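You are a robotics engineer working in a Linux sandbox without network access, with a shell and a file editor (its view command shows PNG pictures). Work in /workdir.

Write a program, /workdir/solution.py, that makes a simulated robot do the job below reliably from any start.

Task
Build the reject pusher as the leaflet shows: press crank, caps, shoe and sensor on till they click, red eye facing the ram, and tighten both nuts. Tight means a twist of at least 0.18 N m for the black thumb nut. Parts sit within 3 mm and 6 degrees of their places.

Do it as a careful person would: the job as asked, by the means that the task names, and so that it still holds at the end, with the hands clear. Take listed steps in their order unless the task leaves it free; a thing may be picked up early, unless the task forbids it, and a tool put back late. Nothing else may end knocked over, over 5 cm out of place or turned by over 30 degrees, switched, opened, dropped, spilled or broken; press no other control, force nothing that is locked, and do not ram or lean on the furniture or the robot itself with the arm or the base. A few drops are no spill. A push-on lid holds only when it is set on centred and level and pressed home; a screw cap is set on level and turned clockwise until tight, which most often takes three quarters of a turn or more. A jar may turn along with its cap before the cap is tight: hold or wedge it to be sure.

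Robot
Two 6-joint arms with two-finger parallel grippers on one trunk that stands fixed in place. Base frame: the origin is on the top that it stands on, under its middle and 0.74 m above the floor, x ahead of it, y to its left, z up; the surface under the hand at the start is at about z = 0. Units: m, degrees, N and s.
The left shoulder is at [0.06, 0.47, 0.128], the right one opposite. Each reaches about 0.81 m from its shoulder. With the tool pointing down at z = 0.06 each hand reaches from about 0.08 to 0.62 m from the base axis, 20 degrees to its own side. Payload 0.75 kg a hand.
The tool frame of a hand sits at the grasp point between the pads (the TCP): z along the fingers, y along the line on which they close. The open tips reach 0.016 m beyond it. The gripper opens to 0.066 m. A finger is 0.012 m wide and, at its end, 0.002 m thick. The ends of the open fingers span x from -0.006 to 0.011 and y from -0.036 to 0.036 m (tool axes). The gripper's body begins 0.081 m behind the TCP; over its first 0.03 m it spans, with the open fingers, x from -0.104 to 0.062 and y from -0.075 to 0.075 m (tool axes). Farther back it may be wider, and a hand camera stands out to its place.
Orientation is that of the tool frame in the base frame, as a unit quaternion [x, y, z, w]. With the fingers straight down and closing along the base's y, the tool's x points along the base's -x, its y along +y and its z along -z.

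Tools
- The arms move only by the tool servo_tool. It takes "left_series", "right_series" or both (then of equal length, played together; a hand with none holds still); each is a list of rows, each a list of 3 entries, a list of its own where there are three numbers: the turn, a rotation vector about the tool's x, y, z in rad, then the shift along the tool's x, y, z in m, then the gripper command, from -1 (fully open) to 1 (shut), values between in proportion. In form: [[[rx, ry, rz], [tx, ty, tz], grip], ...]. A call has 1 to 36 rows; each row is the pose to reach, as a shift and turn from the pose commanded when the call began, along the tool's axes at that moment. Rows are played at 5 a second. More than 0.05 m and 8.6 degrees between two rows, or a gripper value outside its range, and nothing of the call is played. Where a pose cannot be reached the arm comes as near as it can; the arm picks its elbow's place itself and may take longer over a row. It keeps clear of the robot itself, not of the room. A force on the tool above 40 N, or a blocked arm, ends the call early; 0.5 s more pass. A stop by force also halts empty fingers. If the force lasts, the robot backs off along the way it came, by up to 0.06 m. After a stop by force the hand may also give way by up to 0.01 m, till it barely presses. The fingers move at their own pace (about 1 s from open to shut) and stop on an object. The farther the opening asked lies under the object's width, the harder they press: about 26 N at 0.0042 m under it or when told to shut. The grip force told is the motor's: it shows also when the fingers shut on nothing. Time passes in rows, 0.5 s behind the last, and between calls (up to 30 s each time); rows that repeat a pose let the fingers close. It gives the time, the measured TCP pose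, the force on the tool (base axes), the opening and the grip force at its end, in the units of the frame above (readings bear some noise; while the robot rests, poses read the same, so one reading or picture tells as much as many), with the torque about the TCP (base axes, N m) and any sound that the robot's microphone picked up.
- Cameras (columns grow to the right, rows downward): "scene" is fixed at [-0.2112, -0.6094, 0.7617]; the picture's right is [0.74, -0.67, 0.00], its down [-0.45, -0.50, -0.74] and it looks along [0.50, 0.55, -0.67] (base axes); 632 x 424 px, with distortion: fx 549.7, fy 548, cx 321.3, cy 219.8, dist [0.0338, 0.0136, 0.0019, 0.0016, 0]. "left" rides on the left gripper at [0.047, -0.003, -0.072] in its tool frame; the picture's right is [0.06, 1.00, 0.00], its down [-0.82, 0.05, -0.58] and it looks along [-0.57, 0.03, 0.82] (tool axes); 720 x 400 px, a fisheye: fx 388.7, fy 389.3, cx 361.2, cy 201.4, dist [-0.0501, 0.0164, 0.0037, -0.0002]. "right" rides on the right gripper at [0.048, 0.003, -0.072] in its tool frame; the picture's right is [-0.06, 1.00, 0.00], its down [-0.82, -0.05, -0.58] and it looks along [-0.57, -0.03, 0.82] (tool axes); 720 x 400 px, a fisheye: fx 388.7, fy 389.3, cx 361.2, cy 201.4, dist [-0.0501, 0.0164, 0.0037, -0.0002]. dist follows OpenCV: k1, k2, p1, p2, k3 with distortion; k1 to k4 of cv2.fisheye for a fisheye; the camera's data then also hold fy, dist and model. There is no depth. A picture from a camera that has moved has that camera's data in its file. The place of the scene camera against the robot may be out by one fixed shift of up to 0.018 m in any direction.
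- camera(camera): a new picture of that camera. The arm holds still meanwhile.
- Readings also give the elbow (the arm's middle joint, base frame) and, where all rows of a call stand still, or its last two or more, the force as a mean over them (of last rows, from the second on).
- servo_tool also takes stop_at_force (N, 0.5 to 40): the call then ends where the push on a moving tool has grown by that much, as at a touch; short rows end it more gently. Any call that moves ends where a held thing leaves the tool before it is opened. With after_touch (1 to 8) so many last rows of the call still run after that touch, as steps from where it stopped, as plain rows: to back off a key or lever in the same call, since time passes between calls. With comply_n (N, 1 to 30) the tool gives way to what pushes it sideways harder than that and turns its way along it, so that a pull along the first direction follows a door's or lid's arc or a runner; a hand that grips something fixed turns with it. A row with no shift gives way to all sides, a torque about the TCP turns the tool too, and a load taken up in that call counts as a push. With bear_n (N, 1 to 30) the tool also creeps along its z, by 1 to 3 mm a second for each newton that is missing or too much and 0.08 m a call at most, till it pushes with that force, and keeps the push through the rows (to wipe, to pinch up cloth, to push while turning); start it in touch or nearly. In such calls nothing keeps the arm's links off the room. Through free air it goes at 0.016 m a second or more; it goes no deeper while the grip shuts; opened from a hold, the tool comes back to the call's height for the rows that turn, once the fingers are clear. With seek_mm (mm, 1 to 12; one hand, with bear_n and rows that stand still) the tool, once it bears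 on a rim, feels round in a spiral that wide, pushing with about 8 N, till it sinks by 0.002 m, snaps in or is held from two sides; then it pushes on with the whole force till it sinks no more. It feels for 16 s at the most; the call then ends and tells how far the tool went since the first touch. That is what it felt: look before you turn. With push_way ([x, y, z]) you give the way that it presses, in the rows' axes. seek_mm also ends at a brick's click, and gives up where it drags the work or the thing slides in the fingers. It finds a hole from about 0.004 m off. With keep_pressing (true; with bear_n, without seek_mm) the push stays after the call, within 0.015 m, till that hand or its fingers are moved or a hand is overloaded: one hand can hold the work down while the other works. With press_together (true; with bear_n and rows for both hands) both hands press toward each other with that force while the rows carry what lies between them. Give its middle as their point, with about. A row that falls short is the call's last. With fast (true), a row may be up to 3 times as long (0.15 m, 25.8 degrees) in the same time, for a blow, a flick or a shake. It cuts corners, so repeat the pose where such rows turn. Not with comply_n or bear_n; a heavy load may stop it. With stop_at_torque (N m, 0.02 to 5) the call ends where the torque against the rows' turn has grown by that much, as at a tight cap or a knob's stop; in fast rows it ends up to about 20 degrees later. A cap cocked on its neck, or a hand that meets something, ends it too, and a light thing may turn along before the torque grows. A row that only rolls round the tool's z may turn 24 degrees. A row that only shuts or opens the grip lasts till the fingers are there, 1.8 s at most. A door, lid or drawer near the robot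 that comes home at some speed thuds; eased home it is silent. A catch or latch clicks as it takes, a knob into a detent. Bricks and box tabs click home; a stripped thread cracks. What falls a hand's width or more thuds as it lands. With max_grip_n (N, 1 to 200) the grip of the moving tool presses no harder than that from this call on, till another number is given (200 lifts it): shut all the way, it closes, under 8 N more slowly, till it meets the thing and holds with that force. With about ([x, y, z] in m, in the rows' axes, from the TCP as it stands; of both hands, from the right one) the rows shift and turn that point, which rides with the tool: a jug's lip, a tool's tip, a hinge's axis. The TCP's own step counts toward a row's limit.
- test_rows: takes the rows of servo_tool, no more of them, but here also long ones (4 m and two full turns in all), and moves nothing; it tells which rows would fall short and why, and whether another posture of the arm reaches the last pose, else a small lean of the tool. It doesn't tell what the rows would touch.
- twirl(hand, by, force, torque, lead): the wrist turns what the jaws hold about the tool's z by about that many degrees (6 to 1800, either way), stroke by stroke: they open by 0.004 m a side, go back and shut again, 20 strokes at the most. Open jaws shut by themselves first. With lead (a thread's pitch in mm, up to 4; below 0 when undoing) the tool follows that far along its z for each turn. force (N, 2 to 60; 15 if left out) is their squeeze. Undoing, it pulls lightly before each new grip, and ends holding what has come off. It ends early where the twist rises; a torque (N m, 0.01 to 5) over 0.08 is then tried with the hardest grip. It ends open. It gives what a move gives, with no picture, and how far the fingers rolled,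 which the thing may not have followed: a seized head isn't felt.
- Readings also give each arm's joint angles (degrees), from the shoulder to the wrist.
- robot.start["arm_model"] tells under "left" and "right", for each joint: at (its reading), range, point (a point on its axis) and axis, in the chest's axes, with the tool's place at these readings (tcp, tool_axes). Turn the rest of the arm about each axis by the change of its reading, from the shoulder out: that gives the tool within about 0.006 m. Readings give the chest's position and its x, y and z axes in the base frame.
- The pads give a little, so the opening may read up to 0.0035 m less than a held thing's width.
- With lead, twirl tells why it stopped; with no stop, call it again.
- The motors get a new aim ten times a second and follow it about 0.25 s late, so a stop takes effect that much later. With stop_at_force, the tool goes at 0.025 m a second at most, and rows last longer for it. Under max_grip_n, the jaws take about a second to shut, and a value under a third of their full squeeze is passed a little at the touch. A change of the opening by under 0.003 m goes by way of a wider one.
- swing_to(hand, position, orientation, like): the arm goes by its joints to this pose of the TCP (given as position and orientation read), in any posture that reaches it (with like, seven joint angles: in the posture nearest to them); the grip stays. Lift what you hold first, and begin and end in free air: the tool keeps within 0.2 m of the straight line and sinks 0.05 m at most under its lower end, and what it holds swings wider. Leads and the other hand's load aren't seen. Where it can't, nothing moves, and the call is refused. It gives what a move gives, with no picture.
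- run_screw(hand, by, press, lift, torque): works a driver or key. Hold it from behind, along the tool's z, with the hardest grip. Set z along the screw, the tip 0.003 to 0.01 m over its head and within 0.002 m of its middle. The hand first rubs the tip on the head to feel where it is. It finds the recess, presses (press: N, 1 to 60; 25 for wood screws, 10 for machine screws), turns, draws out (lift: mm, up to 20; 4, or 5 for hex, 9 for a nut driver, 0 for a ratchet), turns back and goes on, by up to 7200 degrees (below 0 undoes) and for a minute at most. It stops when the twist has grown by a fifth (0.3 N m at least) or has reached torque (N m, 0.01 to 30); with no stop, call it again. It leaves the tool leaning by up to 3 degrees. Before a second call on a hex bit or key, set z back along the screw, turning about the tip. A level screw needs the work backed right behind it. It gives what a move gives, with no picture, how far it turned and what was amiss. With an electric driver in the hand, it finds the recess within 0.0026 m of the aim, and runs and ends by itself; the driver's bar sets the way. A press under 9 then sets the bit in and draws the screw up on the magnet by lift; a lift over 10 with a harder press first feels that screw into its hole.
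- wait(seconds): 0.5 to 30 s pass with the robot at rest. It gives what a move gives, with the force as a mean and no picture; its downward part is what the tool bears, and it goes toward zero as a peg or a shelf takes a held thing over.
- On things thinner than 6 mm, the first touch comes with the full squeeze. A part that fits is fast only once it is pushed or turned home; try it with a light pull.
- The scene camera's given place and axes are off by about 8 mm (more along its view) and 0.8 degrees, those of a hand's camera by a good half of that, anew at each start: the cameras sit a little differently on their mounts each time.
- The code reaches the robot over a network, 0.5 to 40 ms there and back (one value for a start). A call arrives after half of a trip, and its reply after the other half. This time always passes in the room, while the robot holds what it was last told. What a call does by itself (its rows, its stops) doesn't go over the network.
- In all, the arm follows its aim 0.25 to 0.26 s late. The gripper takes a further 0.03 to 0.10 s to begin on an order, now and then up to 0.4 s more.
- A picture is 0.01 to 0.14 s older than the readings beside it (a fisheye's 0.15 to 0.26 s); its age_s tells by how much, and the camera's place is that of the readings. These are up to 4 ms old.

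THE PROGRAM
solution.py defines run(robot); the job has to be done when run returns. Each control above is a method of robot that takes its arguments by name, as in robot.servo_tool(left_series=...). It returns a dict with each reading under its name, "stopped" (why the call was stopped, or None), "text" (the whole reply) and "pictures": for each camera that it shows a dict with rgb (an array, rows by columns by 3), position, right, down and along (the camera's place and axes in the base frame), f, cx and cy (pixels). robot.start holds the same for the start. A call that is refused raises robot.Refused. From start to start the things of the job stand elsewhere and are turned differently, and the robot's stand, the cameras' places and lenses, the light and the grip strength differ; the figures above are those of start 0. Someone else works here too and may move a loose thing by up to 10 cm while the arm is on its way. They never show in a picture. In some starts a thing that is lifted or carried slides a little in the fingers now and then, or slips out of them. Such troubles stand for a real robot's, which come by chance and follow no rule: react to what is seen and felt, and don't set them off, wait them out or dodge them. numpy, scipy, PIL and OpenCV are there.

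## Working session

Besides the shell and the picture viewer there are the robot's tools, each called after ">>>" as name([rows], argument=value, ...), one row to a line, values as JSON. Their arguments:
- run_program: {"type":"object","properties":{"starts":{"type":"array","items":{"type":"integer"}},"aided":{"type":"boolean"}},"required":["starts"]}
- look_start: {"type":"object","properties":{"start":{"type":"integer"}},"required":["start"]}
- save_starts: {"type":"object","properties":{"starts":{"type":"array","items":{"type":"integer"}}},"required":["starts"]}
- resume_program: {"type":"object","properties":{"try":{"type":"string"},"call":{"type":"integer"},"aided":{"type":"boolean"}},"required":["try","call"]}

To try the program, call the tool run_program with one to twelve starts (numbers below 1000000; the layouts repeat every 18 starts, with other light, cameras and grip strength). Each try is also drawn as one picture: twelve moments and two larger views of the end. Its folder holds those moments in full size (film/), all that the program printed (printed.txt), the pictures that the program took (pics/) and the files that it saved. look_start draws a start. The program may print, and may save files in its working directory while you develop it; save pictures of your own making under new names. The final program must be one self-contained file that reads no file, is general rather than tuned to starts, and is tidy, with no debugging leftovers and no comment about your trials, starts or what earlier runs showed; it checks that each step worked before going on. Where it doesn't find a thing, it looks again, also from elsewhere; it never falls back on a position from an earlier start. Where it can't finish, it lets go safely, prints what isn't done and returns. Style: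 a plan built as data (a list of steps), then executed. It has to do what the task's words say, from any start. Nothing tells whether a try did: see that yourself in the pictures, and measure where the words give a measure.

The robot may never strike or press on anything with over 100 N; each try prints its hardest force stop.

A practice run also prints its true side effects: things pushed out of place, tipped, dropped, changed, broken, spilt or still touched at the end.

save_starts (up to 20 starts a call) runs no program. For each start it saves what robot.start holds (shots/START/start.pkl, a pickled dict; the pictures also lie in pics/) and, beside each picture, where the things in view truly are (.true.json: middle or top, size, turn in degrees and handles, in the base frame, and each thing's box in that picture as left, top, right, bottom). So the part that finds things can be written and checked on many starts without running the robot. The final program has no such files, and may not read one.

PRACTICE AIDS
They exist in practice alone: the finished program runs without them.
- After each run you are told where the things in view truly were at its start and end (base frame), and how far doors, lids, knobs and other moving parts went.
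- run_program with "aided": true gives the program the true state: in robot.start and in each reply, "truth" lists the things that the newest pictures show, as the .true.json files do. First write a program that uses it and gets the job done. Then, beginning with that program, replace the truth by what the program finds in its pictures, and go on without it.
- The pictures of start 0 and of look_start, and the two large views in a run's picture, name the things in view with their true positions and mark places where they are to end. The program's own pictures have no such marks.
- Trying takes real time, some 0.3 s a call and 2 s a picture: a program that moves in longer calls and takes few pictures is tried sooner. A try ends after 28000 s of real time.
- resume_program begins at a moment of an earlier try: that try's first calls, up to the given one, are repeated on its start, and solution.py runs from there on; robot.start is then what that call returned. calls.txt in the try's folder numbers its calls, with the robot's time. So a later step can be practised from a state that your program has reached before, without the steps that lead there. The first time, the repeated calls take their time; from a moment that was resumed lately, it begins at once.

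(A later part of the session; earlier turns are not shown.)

```bash
cd /workdir; mkdir -p v; python3 -c "
import cv2,numpy as np
ims=[cv2.imread(f'shots/{s}/pics/000_scene.png') for s in range(18)]
for k in range(2):
    cv2.imwrite(f'v/sc{k}.png',np.vstack([np.hstack(ims[k*9+i*3:k*9+i*3+3]) for i in range(3)]))
"; for s in 1 2 3 4 5; do cat shots/$s/pics/000_scene.json; echo; cat shots/$s/pics/000_left.json; echo; done
```

```text
{"position": [-0.2892, -0.5626, 1.1439], "right": [0.7132, -0.7009, 0.0], "down": [-0.5738, -0.5839, -0.5742], "along": [0.4025, 0.4096, -0.8187], "f": 580.0, "cx": 321.3, "cy": 219.8, "fy": 578.2, "dist": [0.0338, 0.0136, 0.0019, 0.0016, 0], "model": "radial", "age_s": 0.104}
{"position": [0.2711, 0.1529, 0.2937], "right": [-0.0581, 0.9983, 0.0093], "down": [0.8211, 0.0424, 0.5693], "along": [0.5679, 0.0407, -0.822], "f": 388.7, "cx": 361.2, "cy": 201.4, "fy": 389.3, "dist": [-0.0501, 0.0164, 0.0037, -0.0002], "model": "fisheye", "age_s": 0.183}
{"position": [-0.2738, -1.0595, 0.8885], "right": [0.9088, -0.4173, 0.0], "down": [-0.2367, -0.5155, -0.8235], "along": [0.3437, 0.7484, -0.5673], "f": 580.0, "cx": 321.3, "cy": 219.8, "fy": 578.2, "dist": [0.0338, 0.0136, 0.0019, 0.0016, 0], "model": "radial", "age_s": 0.044}
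{"position": [0.2838, 0.3422, 0.3667], "right": [-0.0583, 0.9983, 0.004], "down": [0.822, 0.0457, 0.5676], "along": [0.5665, 0.0364, -0.8232], "f": 388.7, "cx": 361.2, "cy": 201.4, "fy": 389.3, "dist": [-0.0501, 0.0164, 0.0037, -0.0002], "model": "fisheye", "age_s": 0.247}
{"position": [-0.0815, -0.0114, 0.6255], "right": [-0.1431, -0.9897, 0.0], "down": [-0.8656, 0.1252, -0.4848], "along": [0.4798, -0.0694, -0.8746], "f": 315.6, "cx": 321.3, "cy": 219.8, "fy": 314.6, "dist": [0.0338, 0.0136, 0.0019, 0.0016, 0], "model": "radial", "age_s": 0.022}
{"position": [0.2796, 0.1359, 0.2924], "right": [-0.0583, 0.9983, 0.0094], "down": [0.8207, 0.0426, 0.5698], "along": [0.5684, 0.041, -0.8217], "f": 388.7, "cx": 361.2, "cy": 201.4, "fy": 389.3, "dist": [-0.0501, 0.0164, 0.0037, -0.0002], "model": "fisheye", "age_s": 0.25}
{"position": [-0.4406, -0.3947, 0.8664], "right": [0.4637, -0.886, 0.0], "down": [-0.65, -0.3402, -0.6795], "along": [0.602, 0.3151, -0.7337], "f": 580.0, "cx": 321.3, "cy": 219.8, "fy": 578.2, "dist": [0.0338, 0.0136, 0.0019, 0.0016, 0], "model": "radial", "age_s": 0.112}
{"position": [0.2625, 0.1684, 0.3525], "right": [-0.0611, 0.998, 0.01], "down": [0.82, 0.0446, 0.5707], "along": [0.5691, 0.0431, -0.8211], "f": 388.7, "cx": 361.2, "cy": 201.4, "fy": 389.3, "dist": [-0.0501, 0.0164, 0.0037, -0.0002], "model": "fisheye", "age_s": 0.218}
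{"position": [-0.1636, 0.2909, 1.4083], "right": [-0.7809, -0.6247, 0.0], "down": [-0.5875, 0.7345, -0.3397], "along": [0.2122, -0.2652, -0.9405], "f": 580.0, "cx": 321.3, "cy": 219.8, "fy": 578.2, "dist": [0.0338, 0.0136, 0.0019, 0.0016, 0], "model": "radial", "age_s": 0.03}
{"position": [0.3256, 0.1882, 0.2918], "right": [-0.0577, 0.9983, 0.0114], "down": [0.8222, 0.0411, 0.5677], "along": [0.5663, 0.0421, -0.8232], "f": 388.7, "cx": 361.2, "cy": 201.4, "fy": 389.3, "dist": [-0.0501, 0.0164, 0.0037, -0.0002], "model": "fisheye", "age_s": 0.241}
```

View /workdir/v/sc0.png

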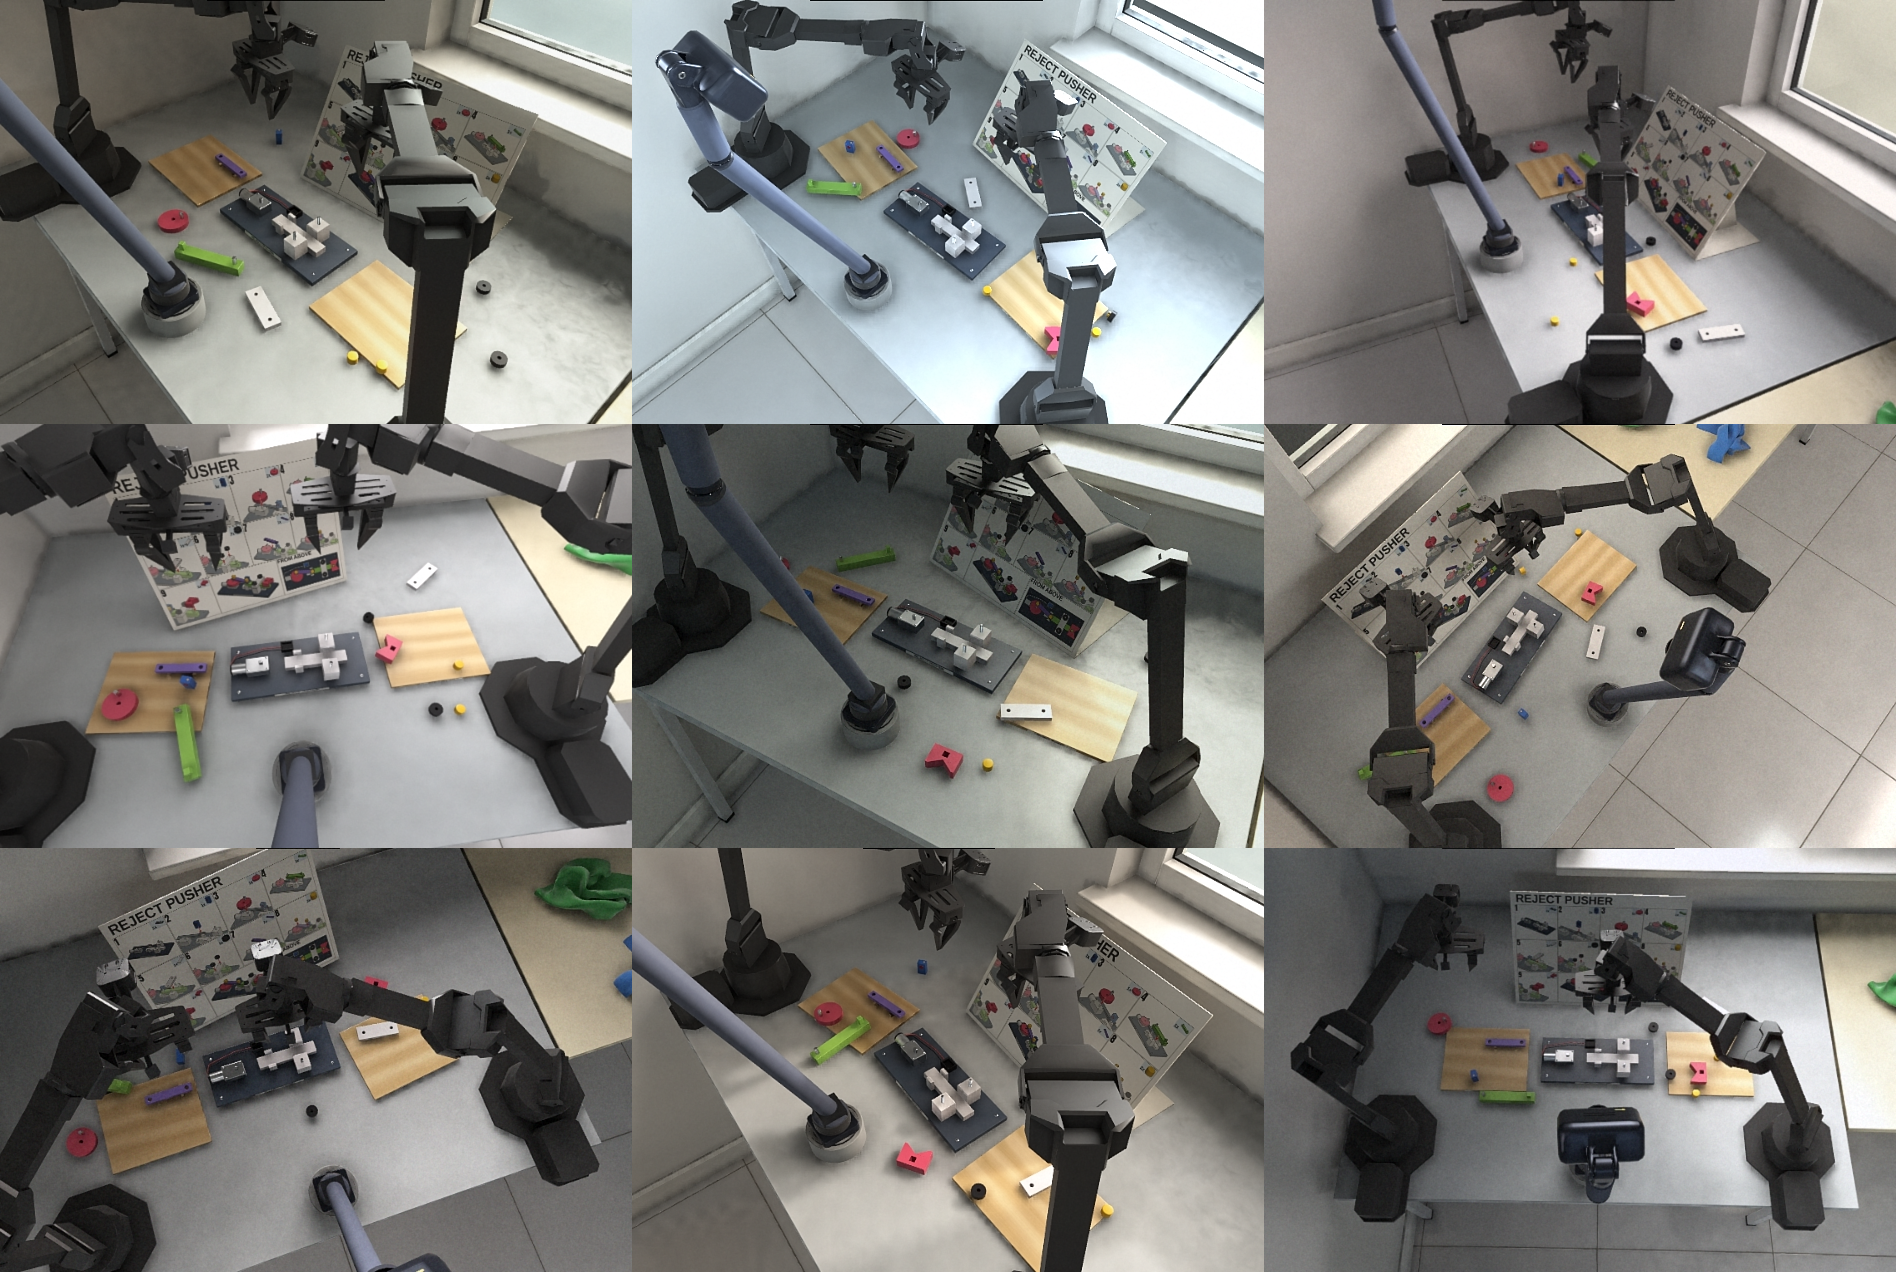

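View /workdir/v/sc1.png

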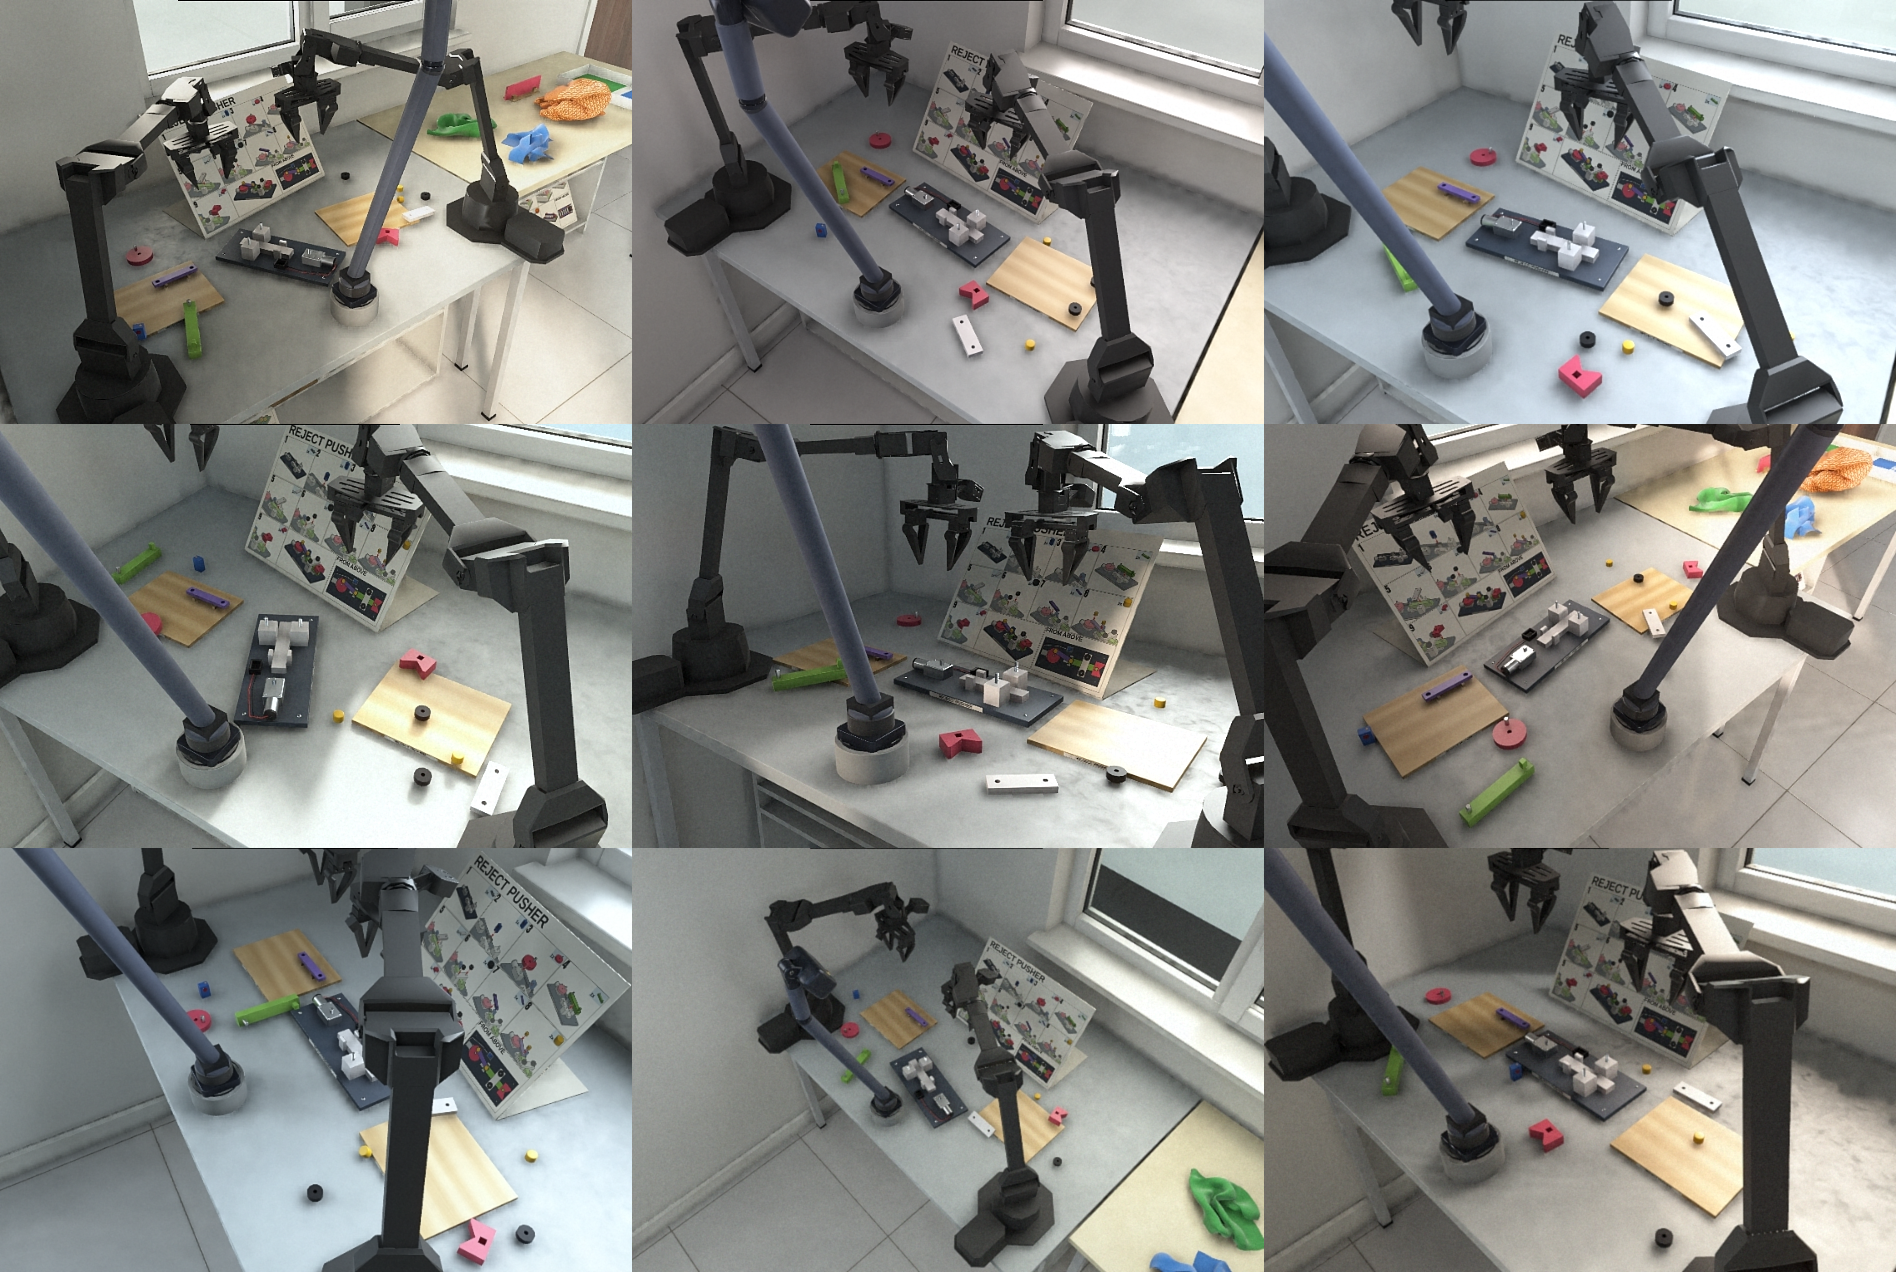

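```bash
cd /workdir; cat > lib0.py <<'E'
import numpy as np, cv2, pickle, time
from scipy.spatial.transform import Rotation as Rot
def Rz(d): return Rot.from_euler('z',d,degrees=True).as_matrix()
def Ry(d): return Rot.from_euler('y',d,degrees=True).as_matrix()
def Rx(d): return Rot.from_euler('x',d,degrees=True).as_matrix()
DOWN=np.diag([-1.,1,-1])
class Bot:
    def __init__(s,robot):
        s.r=robot; s.last=robot.start; s.cmd={}; s.grip={'left':-1,'right':-1}; s.log=[]
        for h in ('left','right'):
            s.cmd[h]=s.pose(h)
    def pose(s,h):
        return np.array(s.last[h+'_position']),Rot.from_quat(s.last[h+'_orientation']).as_matrix()
    def move(s,h,p,R=None,grip=None,step=0.04,hold=1,**kw):
        p0,R0=s.cmd[h]
        if R is None: R=R0
        if grip is not None: s.grip[h]=grip
        p=np.array(p,float)
        d=R0.T@(p-p0); rv=Rot.from_matrix(R0.T@R).as_rotvec()
        n=max(1,int(np.ceil(max(np.linalg.norm(d)/step,np.degrees(np.linalg.norm(rv))/8))))
        rows=[[list(rv*k/n),list(d*k/n),s.grip[h]] for k in list(range(1,n+1))+[n]*hold]
        s.last=s.r.servo_tool(**{h+'_series':rows},**kw)
        s.cmd[h]=(p,R)
        q,Q=s.pose(h)
        print(h,'cmd',p.round(4),'err mm',((q-p)*1000).round(1),'deg',np.degrees(Rot.from_matrix(Q@R.T).as_rotvec()).round(1),'F',s.last[h+'_wrist_force'],'stop',s.last['stopped'],'t',s.last['time_s'],list(s.last['pictures']))
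        return s.last
    def snap(s,c,tag=''):
        r=s.r.camera(camera=c)
        s.log.append((tag,c,r))
        return r
    def save(s):
        pickle.dump(s.log,open('log.pkl','wb'))
E
cat lib0.py > solution.py; cat >> solution.py <<'E'
def run(robot):
    b=Bot(robot)
    print([a for a in dir(robot) if not a.startswith('_')])
    r=b.move('left',[0.3,0.4,0.25],DOWN)
    print(r['text'])
    for y in (-0.17,-0.06,0.05):
        for z,pitch in ((0.15,-45),(0.21,-50),(0.27,-55)):
            b.move('right',[0.39+(z-0.15)*0.3,y-0.02,z],Rz(8)@Ry(pitch)@DOWN)
            r=b.snap('right','leaf')
    print(r['text']); print(r.keys())
    b.move('right',[0.3,-0.1,0.25],Rz(8)@Ry(-45)@DOWN)
    b.snap('right')
    for y in (-0.04,0.03,0.1):
        b.move('right',[0.26,y,0.12],DOWN)
        b.snap('right')
        b.move('right',[0.2,y,0.09],Ry(-30)@DOWN)
        b.snap('right')
    b.move('right',[0.3,-0.3,0.25],DOWN)
    b.snap('scene')
    b.save()
E
```

```text
(no output)
```

>>> run_program(starts=[0], aided=true)

```text
start 0: the program ran to its end; ended at 29 s after 35 calls; force stops 0; side effects: none; picture: runs/002_start0/film.png
truly, at the start (base frame, m): pusher base with its motor middle [0.269, 0.033, 0.034], turned -88.0 degrees; green ram middle [0.109, 0.065, 0.018], turned 118.0 degrees; purple link middle [0.304, 0.274, 0.019], turned -90.0 degrees; white bridge middle [0.117, -0.091, 0.005], turned -14.0 degrees; pink crank disc middle [0.116, 0.207, 0.014], turned -122.0 degrees; yellow pin cap middle [0.163, -0.266, 0.007], turned -100.0 degrees; yellow pin cap middle [0.182, -0.311, 0.015], turned -156.0 degrees; black thumb nut middle [0.44, -0.316, 0.008], turned 43.0 degrees; black thumb nut middle [0.333, -0.421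, 0.008], turned -17.0 degrees; pink pusher shoe middle [0.355, -0.284, 0.017], turned 80.0 degrees; blue sensor middle [0.461, 0.298, 0.016], turned 47.0 degrees; right parts board of the reject pusher middle [0.263, -0.246, 0.004], turned -90.0 degrees; leaflet middle [0.528, -0.041, 0.133], turned -82.0 degrees; left parts board of the reject pusher middle [0.264, 0.322, 0.008], turned -90.0 degrees
truly, at the end (base frame, m): pusher base with its motor middle [0.269, 0.033, 0.034], turned -88.0 degrees; green ram middle [0.109, 0.065, 0.018], turned 118.0 degrees; purple link middle [0.304, 0.274, 0.019], turned -90.0 degrees; white bridge middle [0.117, -0.091, 0.005], turned -14.0 degrees; pink crank disc middle [0.116, 0.207, 0.014], turned -122.0 degrees; yellow pin cap middle [0.163, -0.266, 0.007], turned -100.0 degrees; yellow pin cap middle [0.182, -0.311, 0.015], turned -156.0 degrees; black thumb nut middle [0.44, -0.316, 0.008], turned 43.0 degrees; black thumb nut middle [0.333, -0.421, 0.008], turned -17.0 degrees; pink pusher shoe middle [0.355, -0.284, 0.017], turned 80.0 degrees; blue sensor middle [0.461, 0.298, 0.016], turned 47.0 degrees; right parts board of the reject pusher middle [0.263, -0.246, 0.004], turned -90.0 degrees; left parts board of the reject pusher middle [0.264, 0.322, 0.008], turned -90.0 degrees; leaflet middle [0.528, -0.041, 0.133], turned -82.0 degrees
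, 0.2202]
right_orientation: [-0.001, 1.0, -0.005, -0.004]
right_wrist_force: [-3.5, -4.4, -4.1]
right_torque: [0.3, -0.17, 0.0]
right_gripper_width: 0.066
right_gripper_force: 0.1
right_joint angles: [51.2, 13.3, 0.0, 74.2, 0.0, 93.4, 51.1]
right_elbow: [0.139, -0.3711, 0.406]
left joints allow a turn about the tool's z of: [190.0, -160.0]
chest position: [-0.0001, 0.0001, 0.128]
chest axes: [[1.0, 0.0, 0.0], [0.0, 1.0, 0.0], [0.0, 0.0, 1.0]]
right cmd [ 0.39 -0.19  0.15] err mm [ 1.   1.3 -5.3] deg [-0.5  0.6 -0.4] F [8.7, 12.0, -0.2] stop None t 4.1 []
right cmd [ 0.408 -0.19   0.21 ] err mm [ -2.2   0.6 -12.2] deg [-0.8  1.1  0.4] F [-1.2, -0.7, -8.9] stop None t 5.2 []
right cmd [ 0.426 -0.19   0.27 ] err mm [ -1.2   1.9 -12.7] deg [-0.9  1.3  0.3] F [-0.6, 0.4, -8.6] stop None t 6.4 []
right cmd [ 0.39 -0.08  0.15] err mm [-0.9 -3.   1.5] deg [-0.2 -0.2  0.1] F [-6.6, -13.7, -2.7] stop None t 8.1 []
right cmd [ 0.408 -0.08   0.21 ] err mm [ -2.1   0.1 -17.4] deg [-1.4  1.  -0.2] F [-0.5, -1.9, -7.9] stop None t 9.3 []
right cmd [ 0.426 -0.08   0.27 ] err mm [ -0.4   3.  -16.7] deg [-1.4  1.1  0.3] F [-1.1, -2.4, -7.9] stop None t 10.4 []
right cmd [0.39 0.03 0.15] err mm [ 0.6 -2.5  2.3] deg [-0.1 -0.2 -0.2] F [-7.6, -21.1, -3.2] stop None t 12.2 []
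right cmd [0.408 0.03  0.21 ] err mm [-3.2  0.9 -4.5] deg [-0.7  0.3 -0.1] F [-8.2, -17.4, -7.6] stop None t 13.3 []
right cmd [0.426 0.03  0.27 ] err mm [-3.2  0.6  0.8] deg [-0.   0.1  0.3] F [-9.4, -24.5, -9.7] stop None t 14.5 []
taken
dict_keys(['stopped', 'text', 'taken', 'truth', 'pictures'])
right cmd [ 0.3  -0.1   0.25] err mm [ 0.6  3.9 -5.4] deg [-1.  -0.1 -0.2] F [6.6, 14.8, 3.2] stop None t 16.2 []
right cmd [ 0.26 -0.04  0.12] err mm [-1.3 -1.3  2. ] deg [ 0.1 -0.5  0.2] F [-9.1, -16.9, -3.6] stop None t 18.2 []
right cmd [ 0.2  -0.04  0.09] err mm [ 1.6  0.5 -6. ] deg [-1.  -0.  -0.2] F [1.9, 13.9, -0.1] stop None t 19.7 []
right cmd [0.26 0.03 0.12] err mm [-0.5 -0.8  1.8] deg [-0.1 -0.6  0.1] F [-10.1, -24.3, -6.8] stop None t 21.3 []
right cmd [0.2  0.03 0.09] err mm [  1.9  -0.9 -13.3] deg [-1.9 -0.1 -0.1] F [2.3, 22.3, -1.2] stop None t 22.8 []
right cmd [0.26 0.1  0.12] err mm [-14.4 -15.9  -6.2] deg [-0.1 -7.6  0.1] F [-2.0, -8.8, 0.1] stop None t 24.2 []
right cmd [0.2  0.1  0.09] err mm [ -8.6 -17.8 -30.7] deg [-2.  -7.1 -0.2] F [1.8, 27.7, -1.4] stop None t 25.8 []
right cmd [ 0.3  -0.3   0.25] err mm [-30.4 -17.1  -8. ] deg [-0.2 -6.4  0.2] F [0.1, 1.8, -8.1] stop None t 28.9 []
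```

```bash
cd /workdir; ls runs/002_start0 runs/002_start0/pics; head -40 runs/002_start0/printed.txt; cat runs/002_start0/calls.txt | head -8; cat > mont.py <<'E'
import cv2,sys,numpy as np
def mont(ims,cols,out,rot=False,scale=1):
    ims=[cv2.imread(i) if isinstance(i,str) else i for i in ims]
    if rot: ims=[i[::-1,::-1] for i in ims]
    if scale!=1: ims=[cv2.resize(i,None,fx=scale,fy=scale,interpolation=cv2.INTER_CUBIC if scale>1 else cv2.INTER_AREA) for i in ims]
    H=max(i.shape[0] for i in ims);W=max(i.shape[1] for i in ims)
    rows=(len(ims)+cols-1)//cols
    o=np.zeros((H*rows,W*cols,3),np.uint8)
    for k,i in enumerate(ims):
        o[k//cols*H:k//cols*H+i.shape[0],k%cols*W:k%cols*W+i.shape[1]]=i
    cv2.imwrite(out,o)
if __name__=='__main__':
    mont(sys.argv[5:],int(sys.argv[2]),sys.argv[1],int(sys.argv[3]),float(sys.argv[4]))
E
python3 mont.py v/a.png 3 1 1 $(ls runs/002_start0/pics/*right.png | sed -n 2,10p)
```

```text
runs/002_start0:
calls.txt
film
film.png
log.pkl
pics
printed.txt
solution.py

runs/002_start0/pics:
000_left.json
000_left.png
000_right.json
000_right.png
000_scene.json
000_scene.png
003_right.json
003_right.png
006_right.json
006_right.png
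008_right.json
008_right.png
010_right.json
010_right.png
012_right.json
012_right.png
015_right.json
015_right.png
017_right.json
017_right.png
019_right.json
019_right.png
021_right.json
021_right.png
024_right.json
024_right.png
026_right.json
026_right.png
028_right.json
028_right.png
031_right.json
031_right.png
033_right.json
033_right.png
035_right.json
035_right.png
037_right.json
037_right.png
040_scene.json
040_scene.png
['Refused', 'start']
left cmd [0.3  0.4  0.25] err mm [ 1.9 -0.6 -3.2] deg [-0.3  0.5  0. ] F [8.8, -4.5, 2.8] stop None t 2.2 []
time_s: 2.2
left_position: [0.3019, 0.3994, 0.2468]
left_orientation: [0.0, 1.0, -0.003, -0.004]
left_wrist_force: [8.8, -4.5, 2.8]
left_torque: [-0.14, -0.26, 0.03]
left_gripper_width: 0.066
left_gripper_force: 0.1
left_joint angles: [16.0, -19.9, 0.0, 106.8, 0.4, 93.4, 16.0]
left_elbow: [0.0151, 0.483, 0.4299]
right_position: [0.3254, -0.1394, 0.2202]
right_orientation: [-0.001, 1.0, -0.005, -0.004]
right_wrist_force: [-3.5, -4.4, -4.1]
right_torque: [0.3, -0.17, 0.0]
right_gripper_width: 0.066
right_gripper_force: 0.1
right_joint angles: [51.2, 13.3, 0.0, 74.2, 0.0, 93.4, 51.1]
right_elbow: [0.139, -0.3711, 0.406]
left joints allow a turn about the tool's z of: [190.0, -160.0]
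chest position: [-0.0001, 0.0001, 0.128]
chest axes: [[1.0, 0.0, 0.0], [0.0, 1.0, 0.0], [0.0, 0.0, 1.0]]
right cmd [ 0.39 -0.19  0.15] err mm [ 1.   1.3 -5.3] deg [-0.5  0.6 -0.4] F [8.7, 12.0, -0.2] stop None t 4.1 []
right cmd [ 0.408 -0.19   0.21 ] err mm [ -2.2   0.6 -12.2] deg [-0.8  1.1  0.4] F [-1.2, -0.7, -8.9] stop None t 5.2 []
right cmd [ 0.426 -0.19   0.27 ] err mm [ -1.2   1.9 -12.7] deg [-0.9  1.3  0.3] F [-0.6, 0.4, -8.6] stop None t 6.4 []
right cmd [ 0.39 -0.08  0.15] err mm [-0.9 -3.   1.5] deg [-0.2 -0.2  0.1] F [-6.6, -13.7, -2.7] stop None t 8.1 []
right cmd [ 0.408 -0.08   0.21 ] err mm [ -2.1   0.1 -17.4] deg [-1.4  1.  -0.2] F [-0.5, -1.9, -7.9] stop None t 9.3 []
right cmd [ 0.426 -0.08   0.27 ] err mm [ -0.4   3.  -16.7] deg [-1.4  1.1  0.3] F [-1.1, -2.4, -7.9] stop None t 10.4 []
right cmd [0.39 0.03 0.15] err mm [ 0.6 -2.5  2.3] deg [-0.1 -0.2 -0.2] F [-7.6, -21.1, -3.2] stop None t 12.2 []
right cmd [0.408 0.03  0.21 ] err mm [-3.2  0.9 -4.5] deg [-0.7  0.3 -0.1] F [-8.2, -17.4, -7.6] stop None t 13.3 []
right cmd [0.426 0.03  0.27 ] err mm [-3.2  0.6  0.8] deg [-0.   0.1  0.3] F [-9.4, -24.5, -9.7] stop None t 14.5 []
taken
dict_keys(['stopped', 'text', 'taken', 'truth', 'pictures'])
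right cmd [ 0.3  -0.1   0.25] err mm [ 0.6  3.9 -5.4] deg [-1.  -0.1 -0.2] F [6.6, 14.8, 3.2] stop None t 16.2 []
right cmd [ 0.26 -0.04  0.12] err mm [-1.3 -1.3  2. ] deg [ 0.1 -0.5  0.2] F [-9.1, -16.9, -3.6] stop None t 18.2 []
right cmd [ 0.2  -0.04  0.09] err mm [ 1.6  0.5 -6. ] deg [-1.  -0.  -0.2] F [1.9, 13.9, -0.1] stop None t 19.7 []
right cmd [0.26 0.03 0.12] err mm [-0.5 -0.8  1.8] deg [-0.1 -0.6  0.1] F [-10.1, -24.3, -6.8] stop None t 21.3 []
right cmd [0.2  0.03 0.09] err mm [  1.9  -0.9 -13.3] deg [-1.9 -0.1 -0.1] F [2.3, 22.3, -1.2] stop None t 22.8 []
right cmd [0.26 0.1  0.12] err mm [-14.4 -15.9  -6.2] deg [-0.1 -7.6  0.1] F [-2.0, -8.8, 0.1] stop None t 24.2 []
right cmd [0.2  0.1  0.09] err mm [ -8.6 -17.8 -30.7] deg [-2.  -7.1 -0.2] F [1.8, 27.7, -1.4] stop None t 25.8 []
1 2.2 s servo_tool
2 4.1 s servo_tool
3 4.1 s camera
4 5.2 s servo_tool
5 5.2 s camera
6 6.4 s servo_tool
7 6.4 s camera
8 8.1 s servo_tool
```

View /workdir/v/a.png

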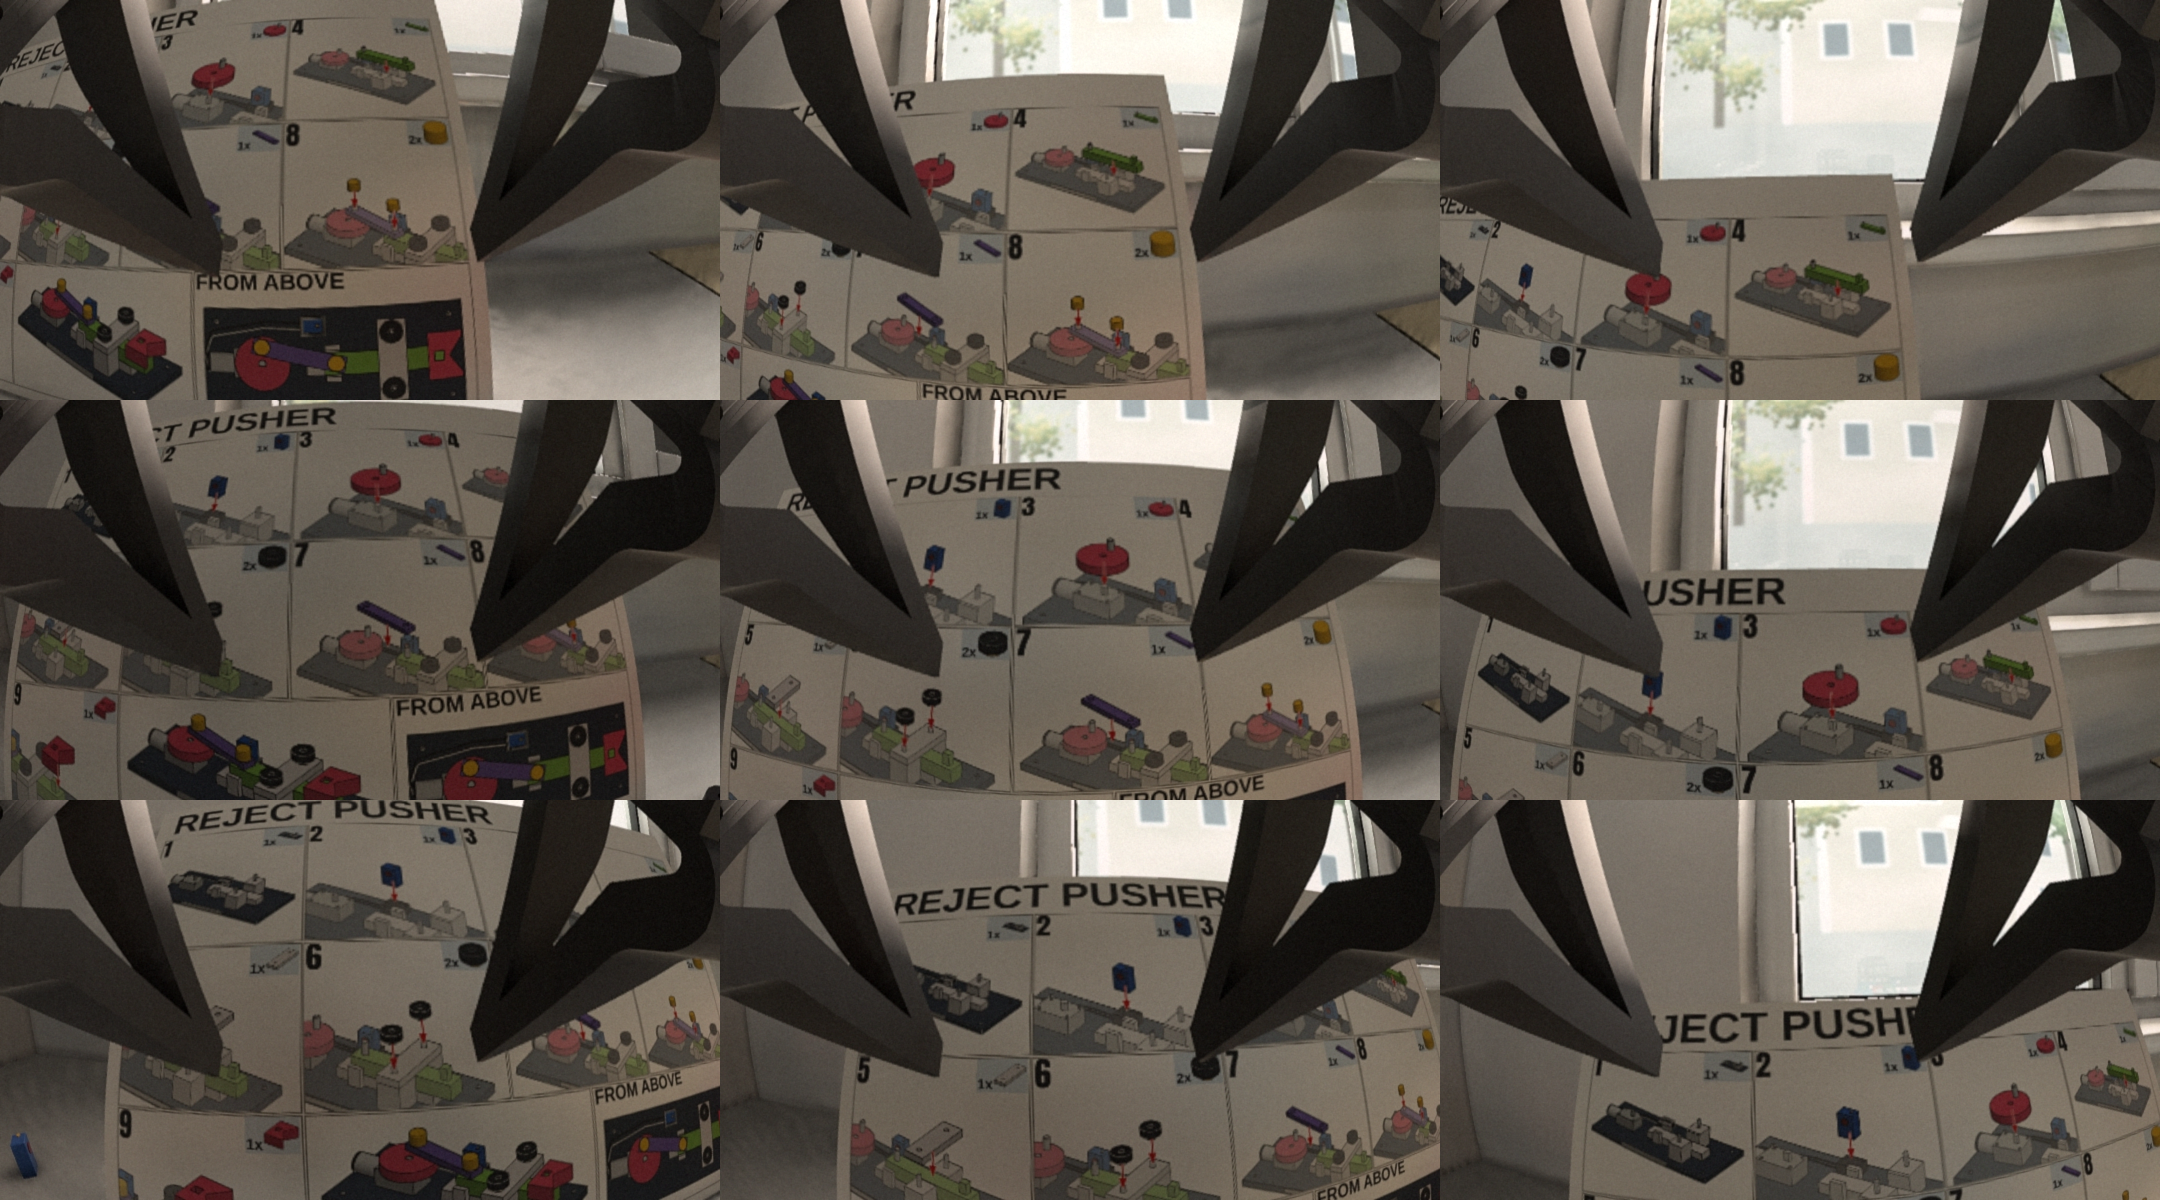

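View /workdir/runs/002_start0/film.png

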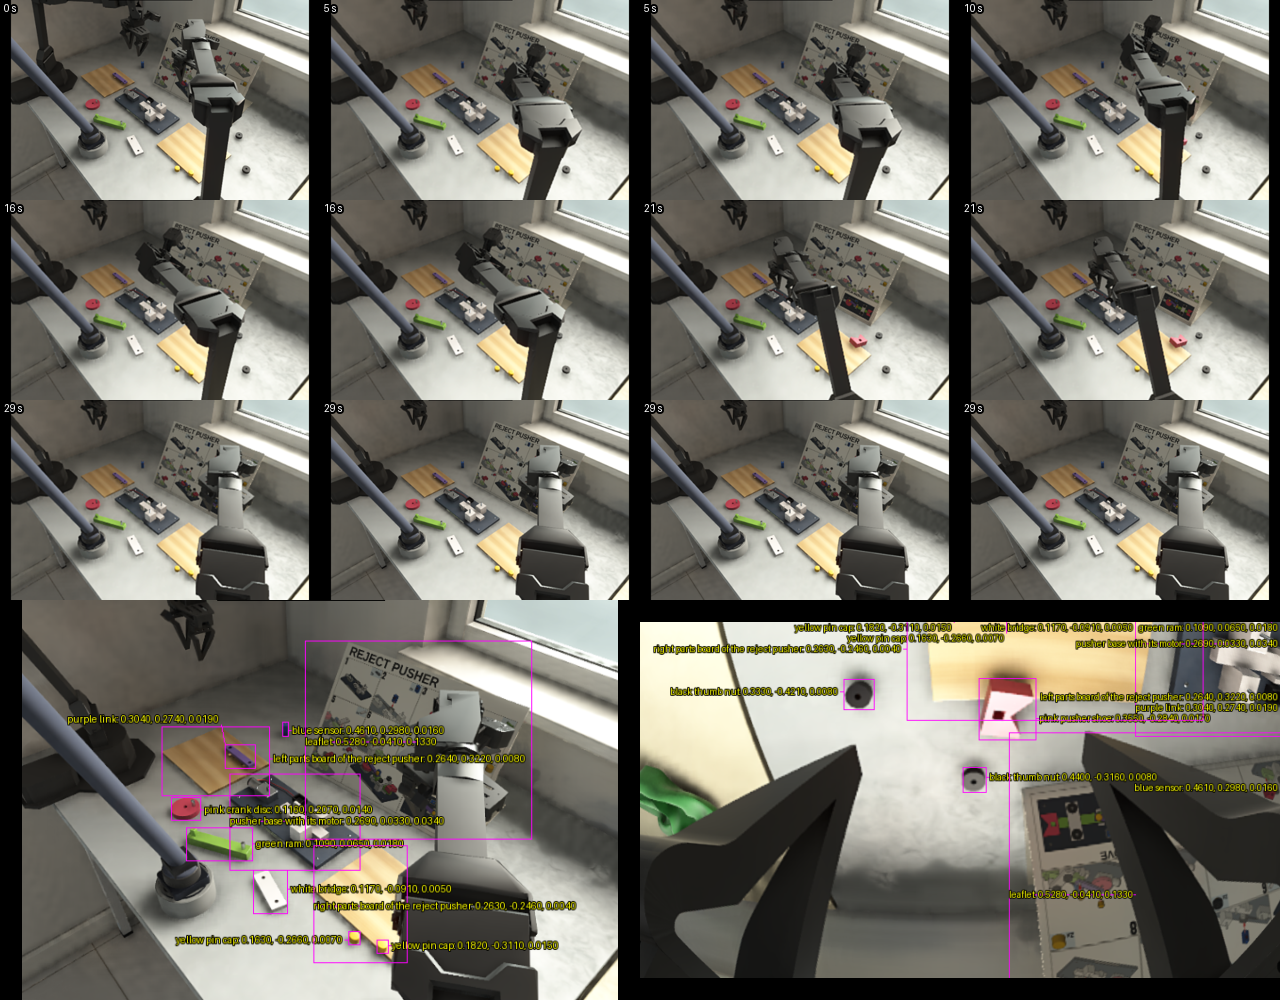

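```bash
cd /workdir; python3 mont.py v/a.png 2 1 1.3 $(ls runs/002_start0/pics/*right.png | sed -n 11,16p); python3 -c "
import cv2
from mont import mont
a=cv2.imread('runs/002_start0/pics/003_right.png')[::-1,::-1]
b=cv2.imread('runs/002_start0/pics/010_right.png')[::-1,::-1]
import numpy as np
g=lambda a:np.clip((a/140.)**0.8*255,0,255).astype('uint8')
mont([g(a[250:400,0:500]),g(b[270:400,0:500])],1,'v/b.png',scale=3)"
```

```text
(no output)
```

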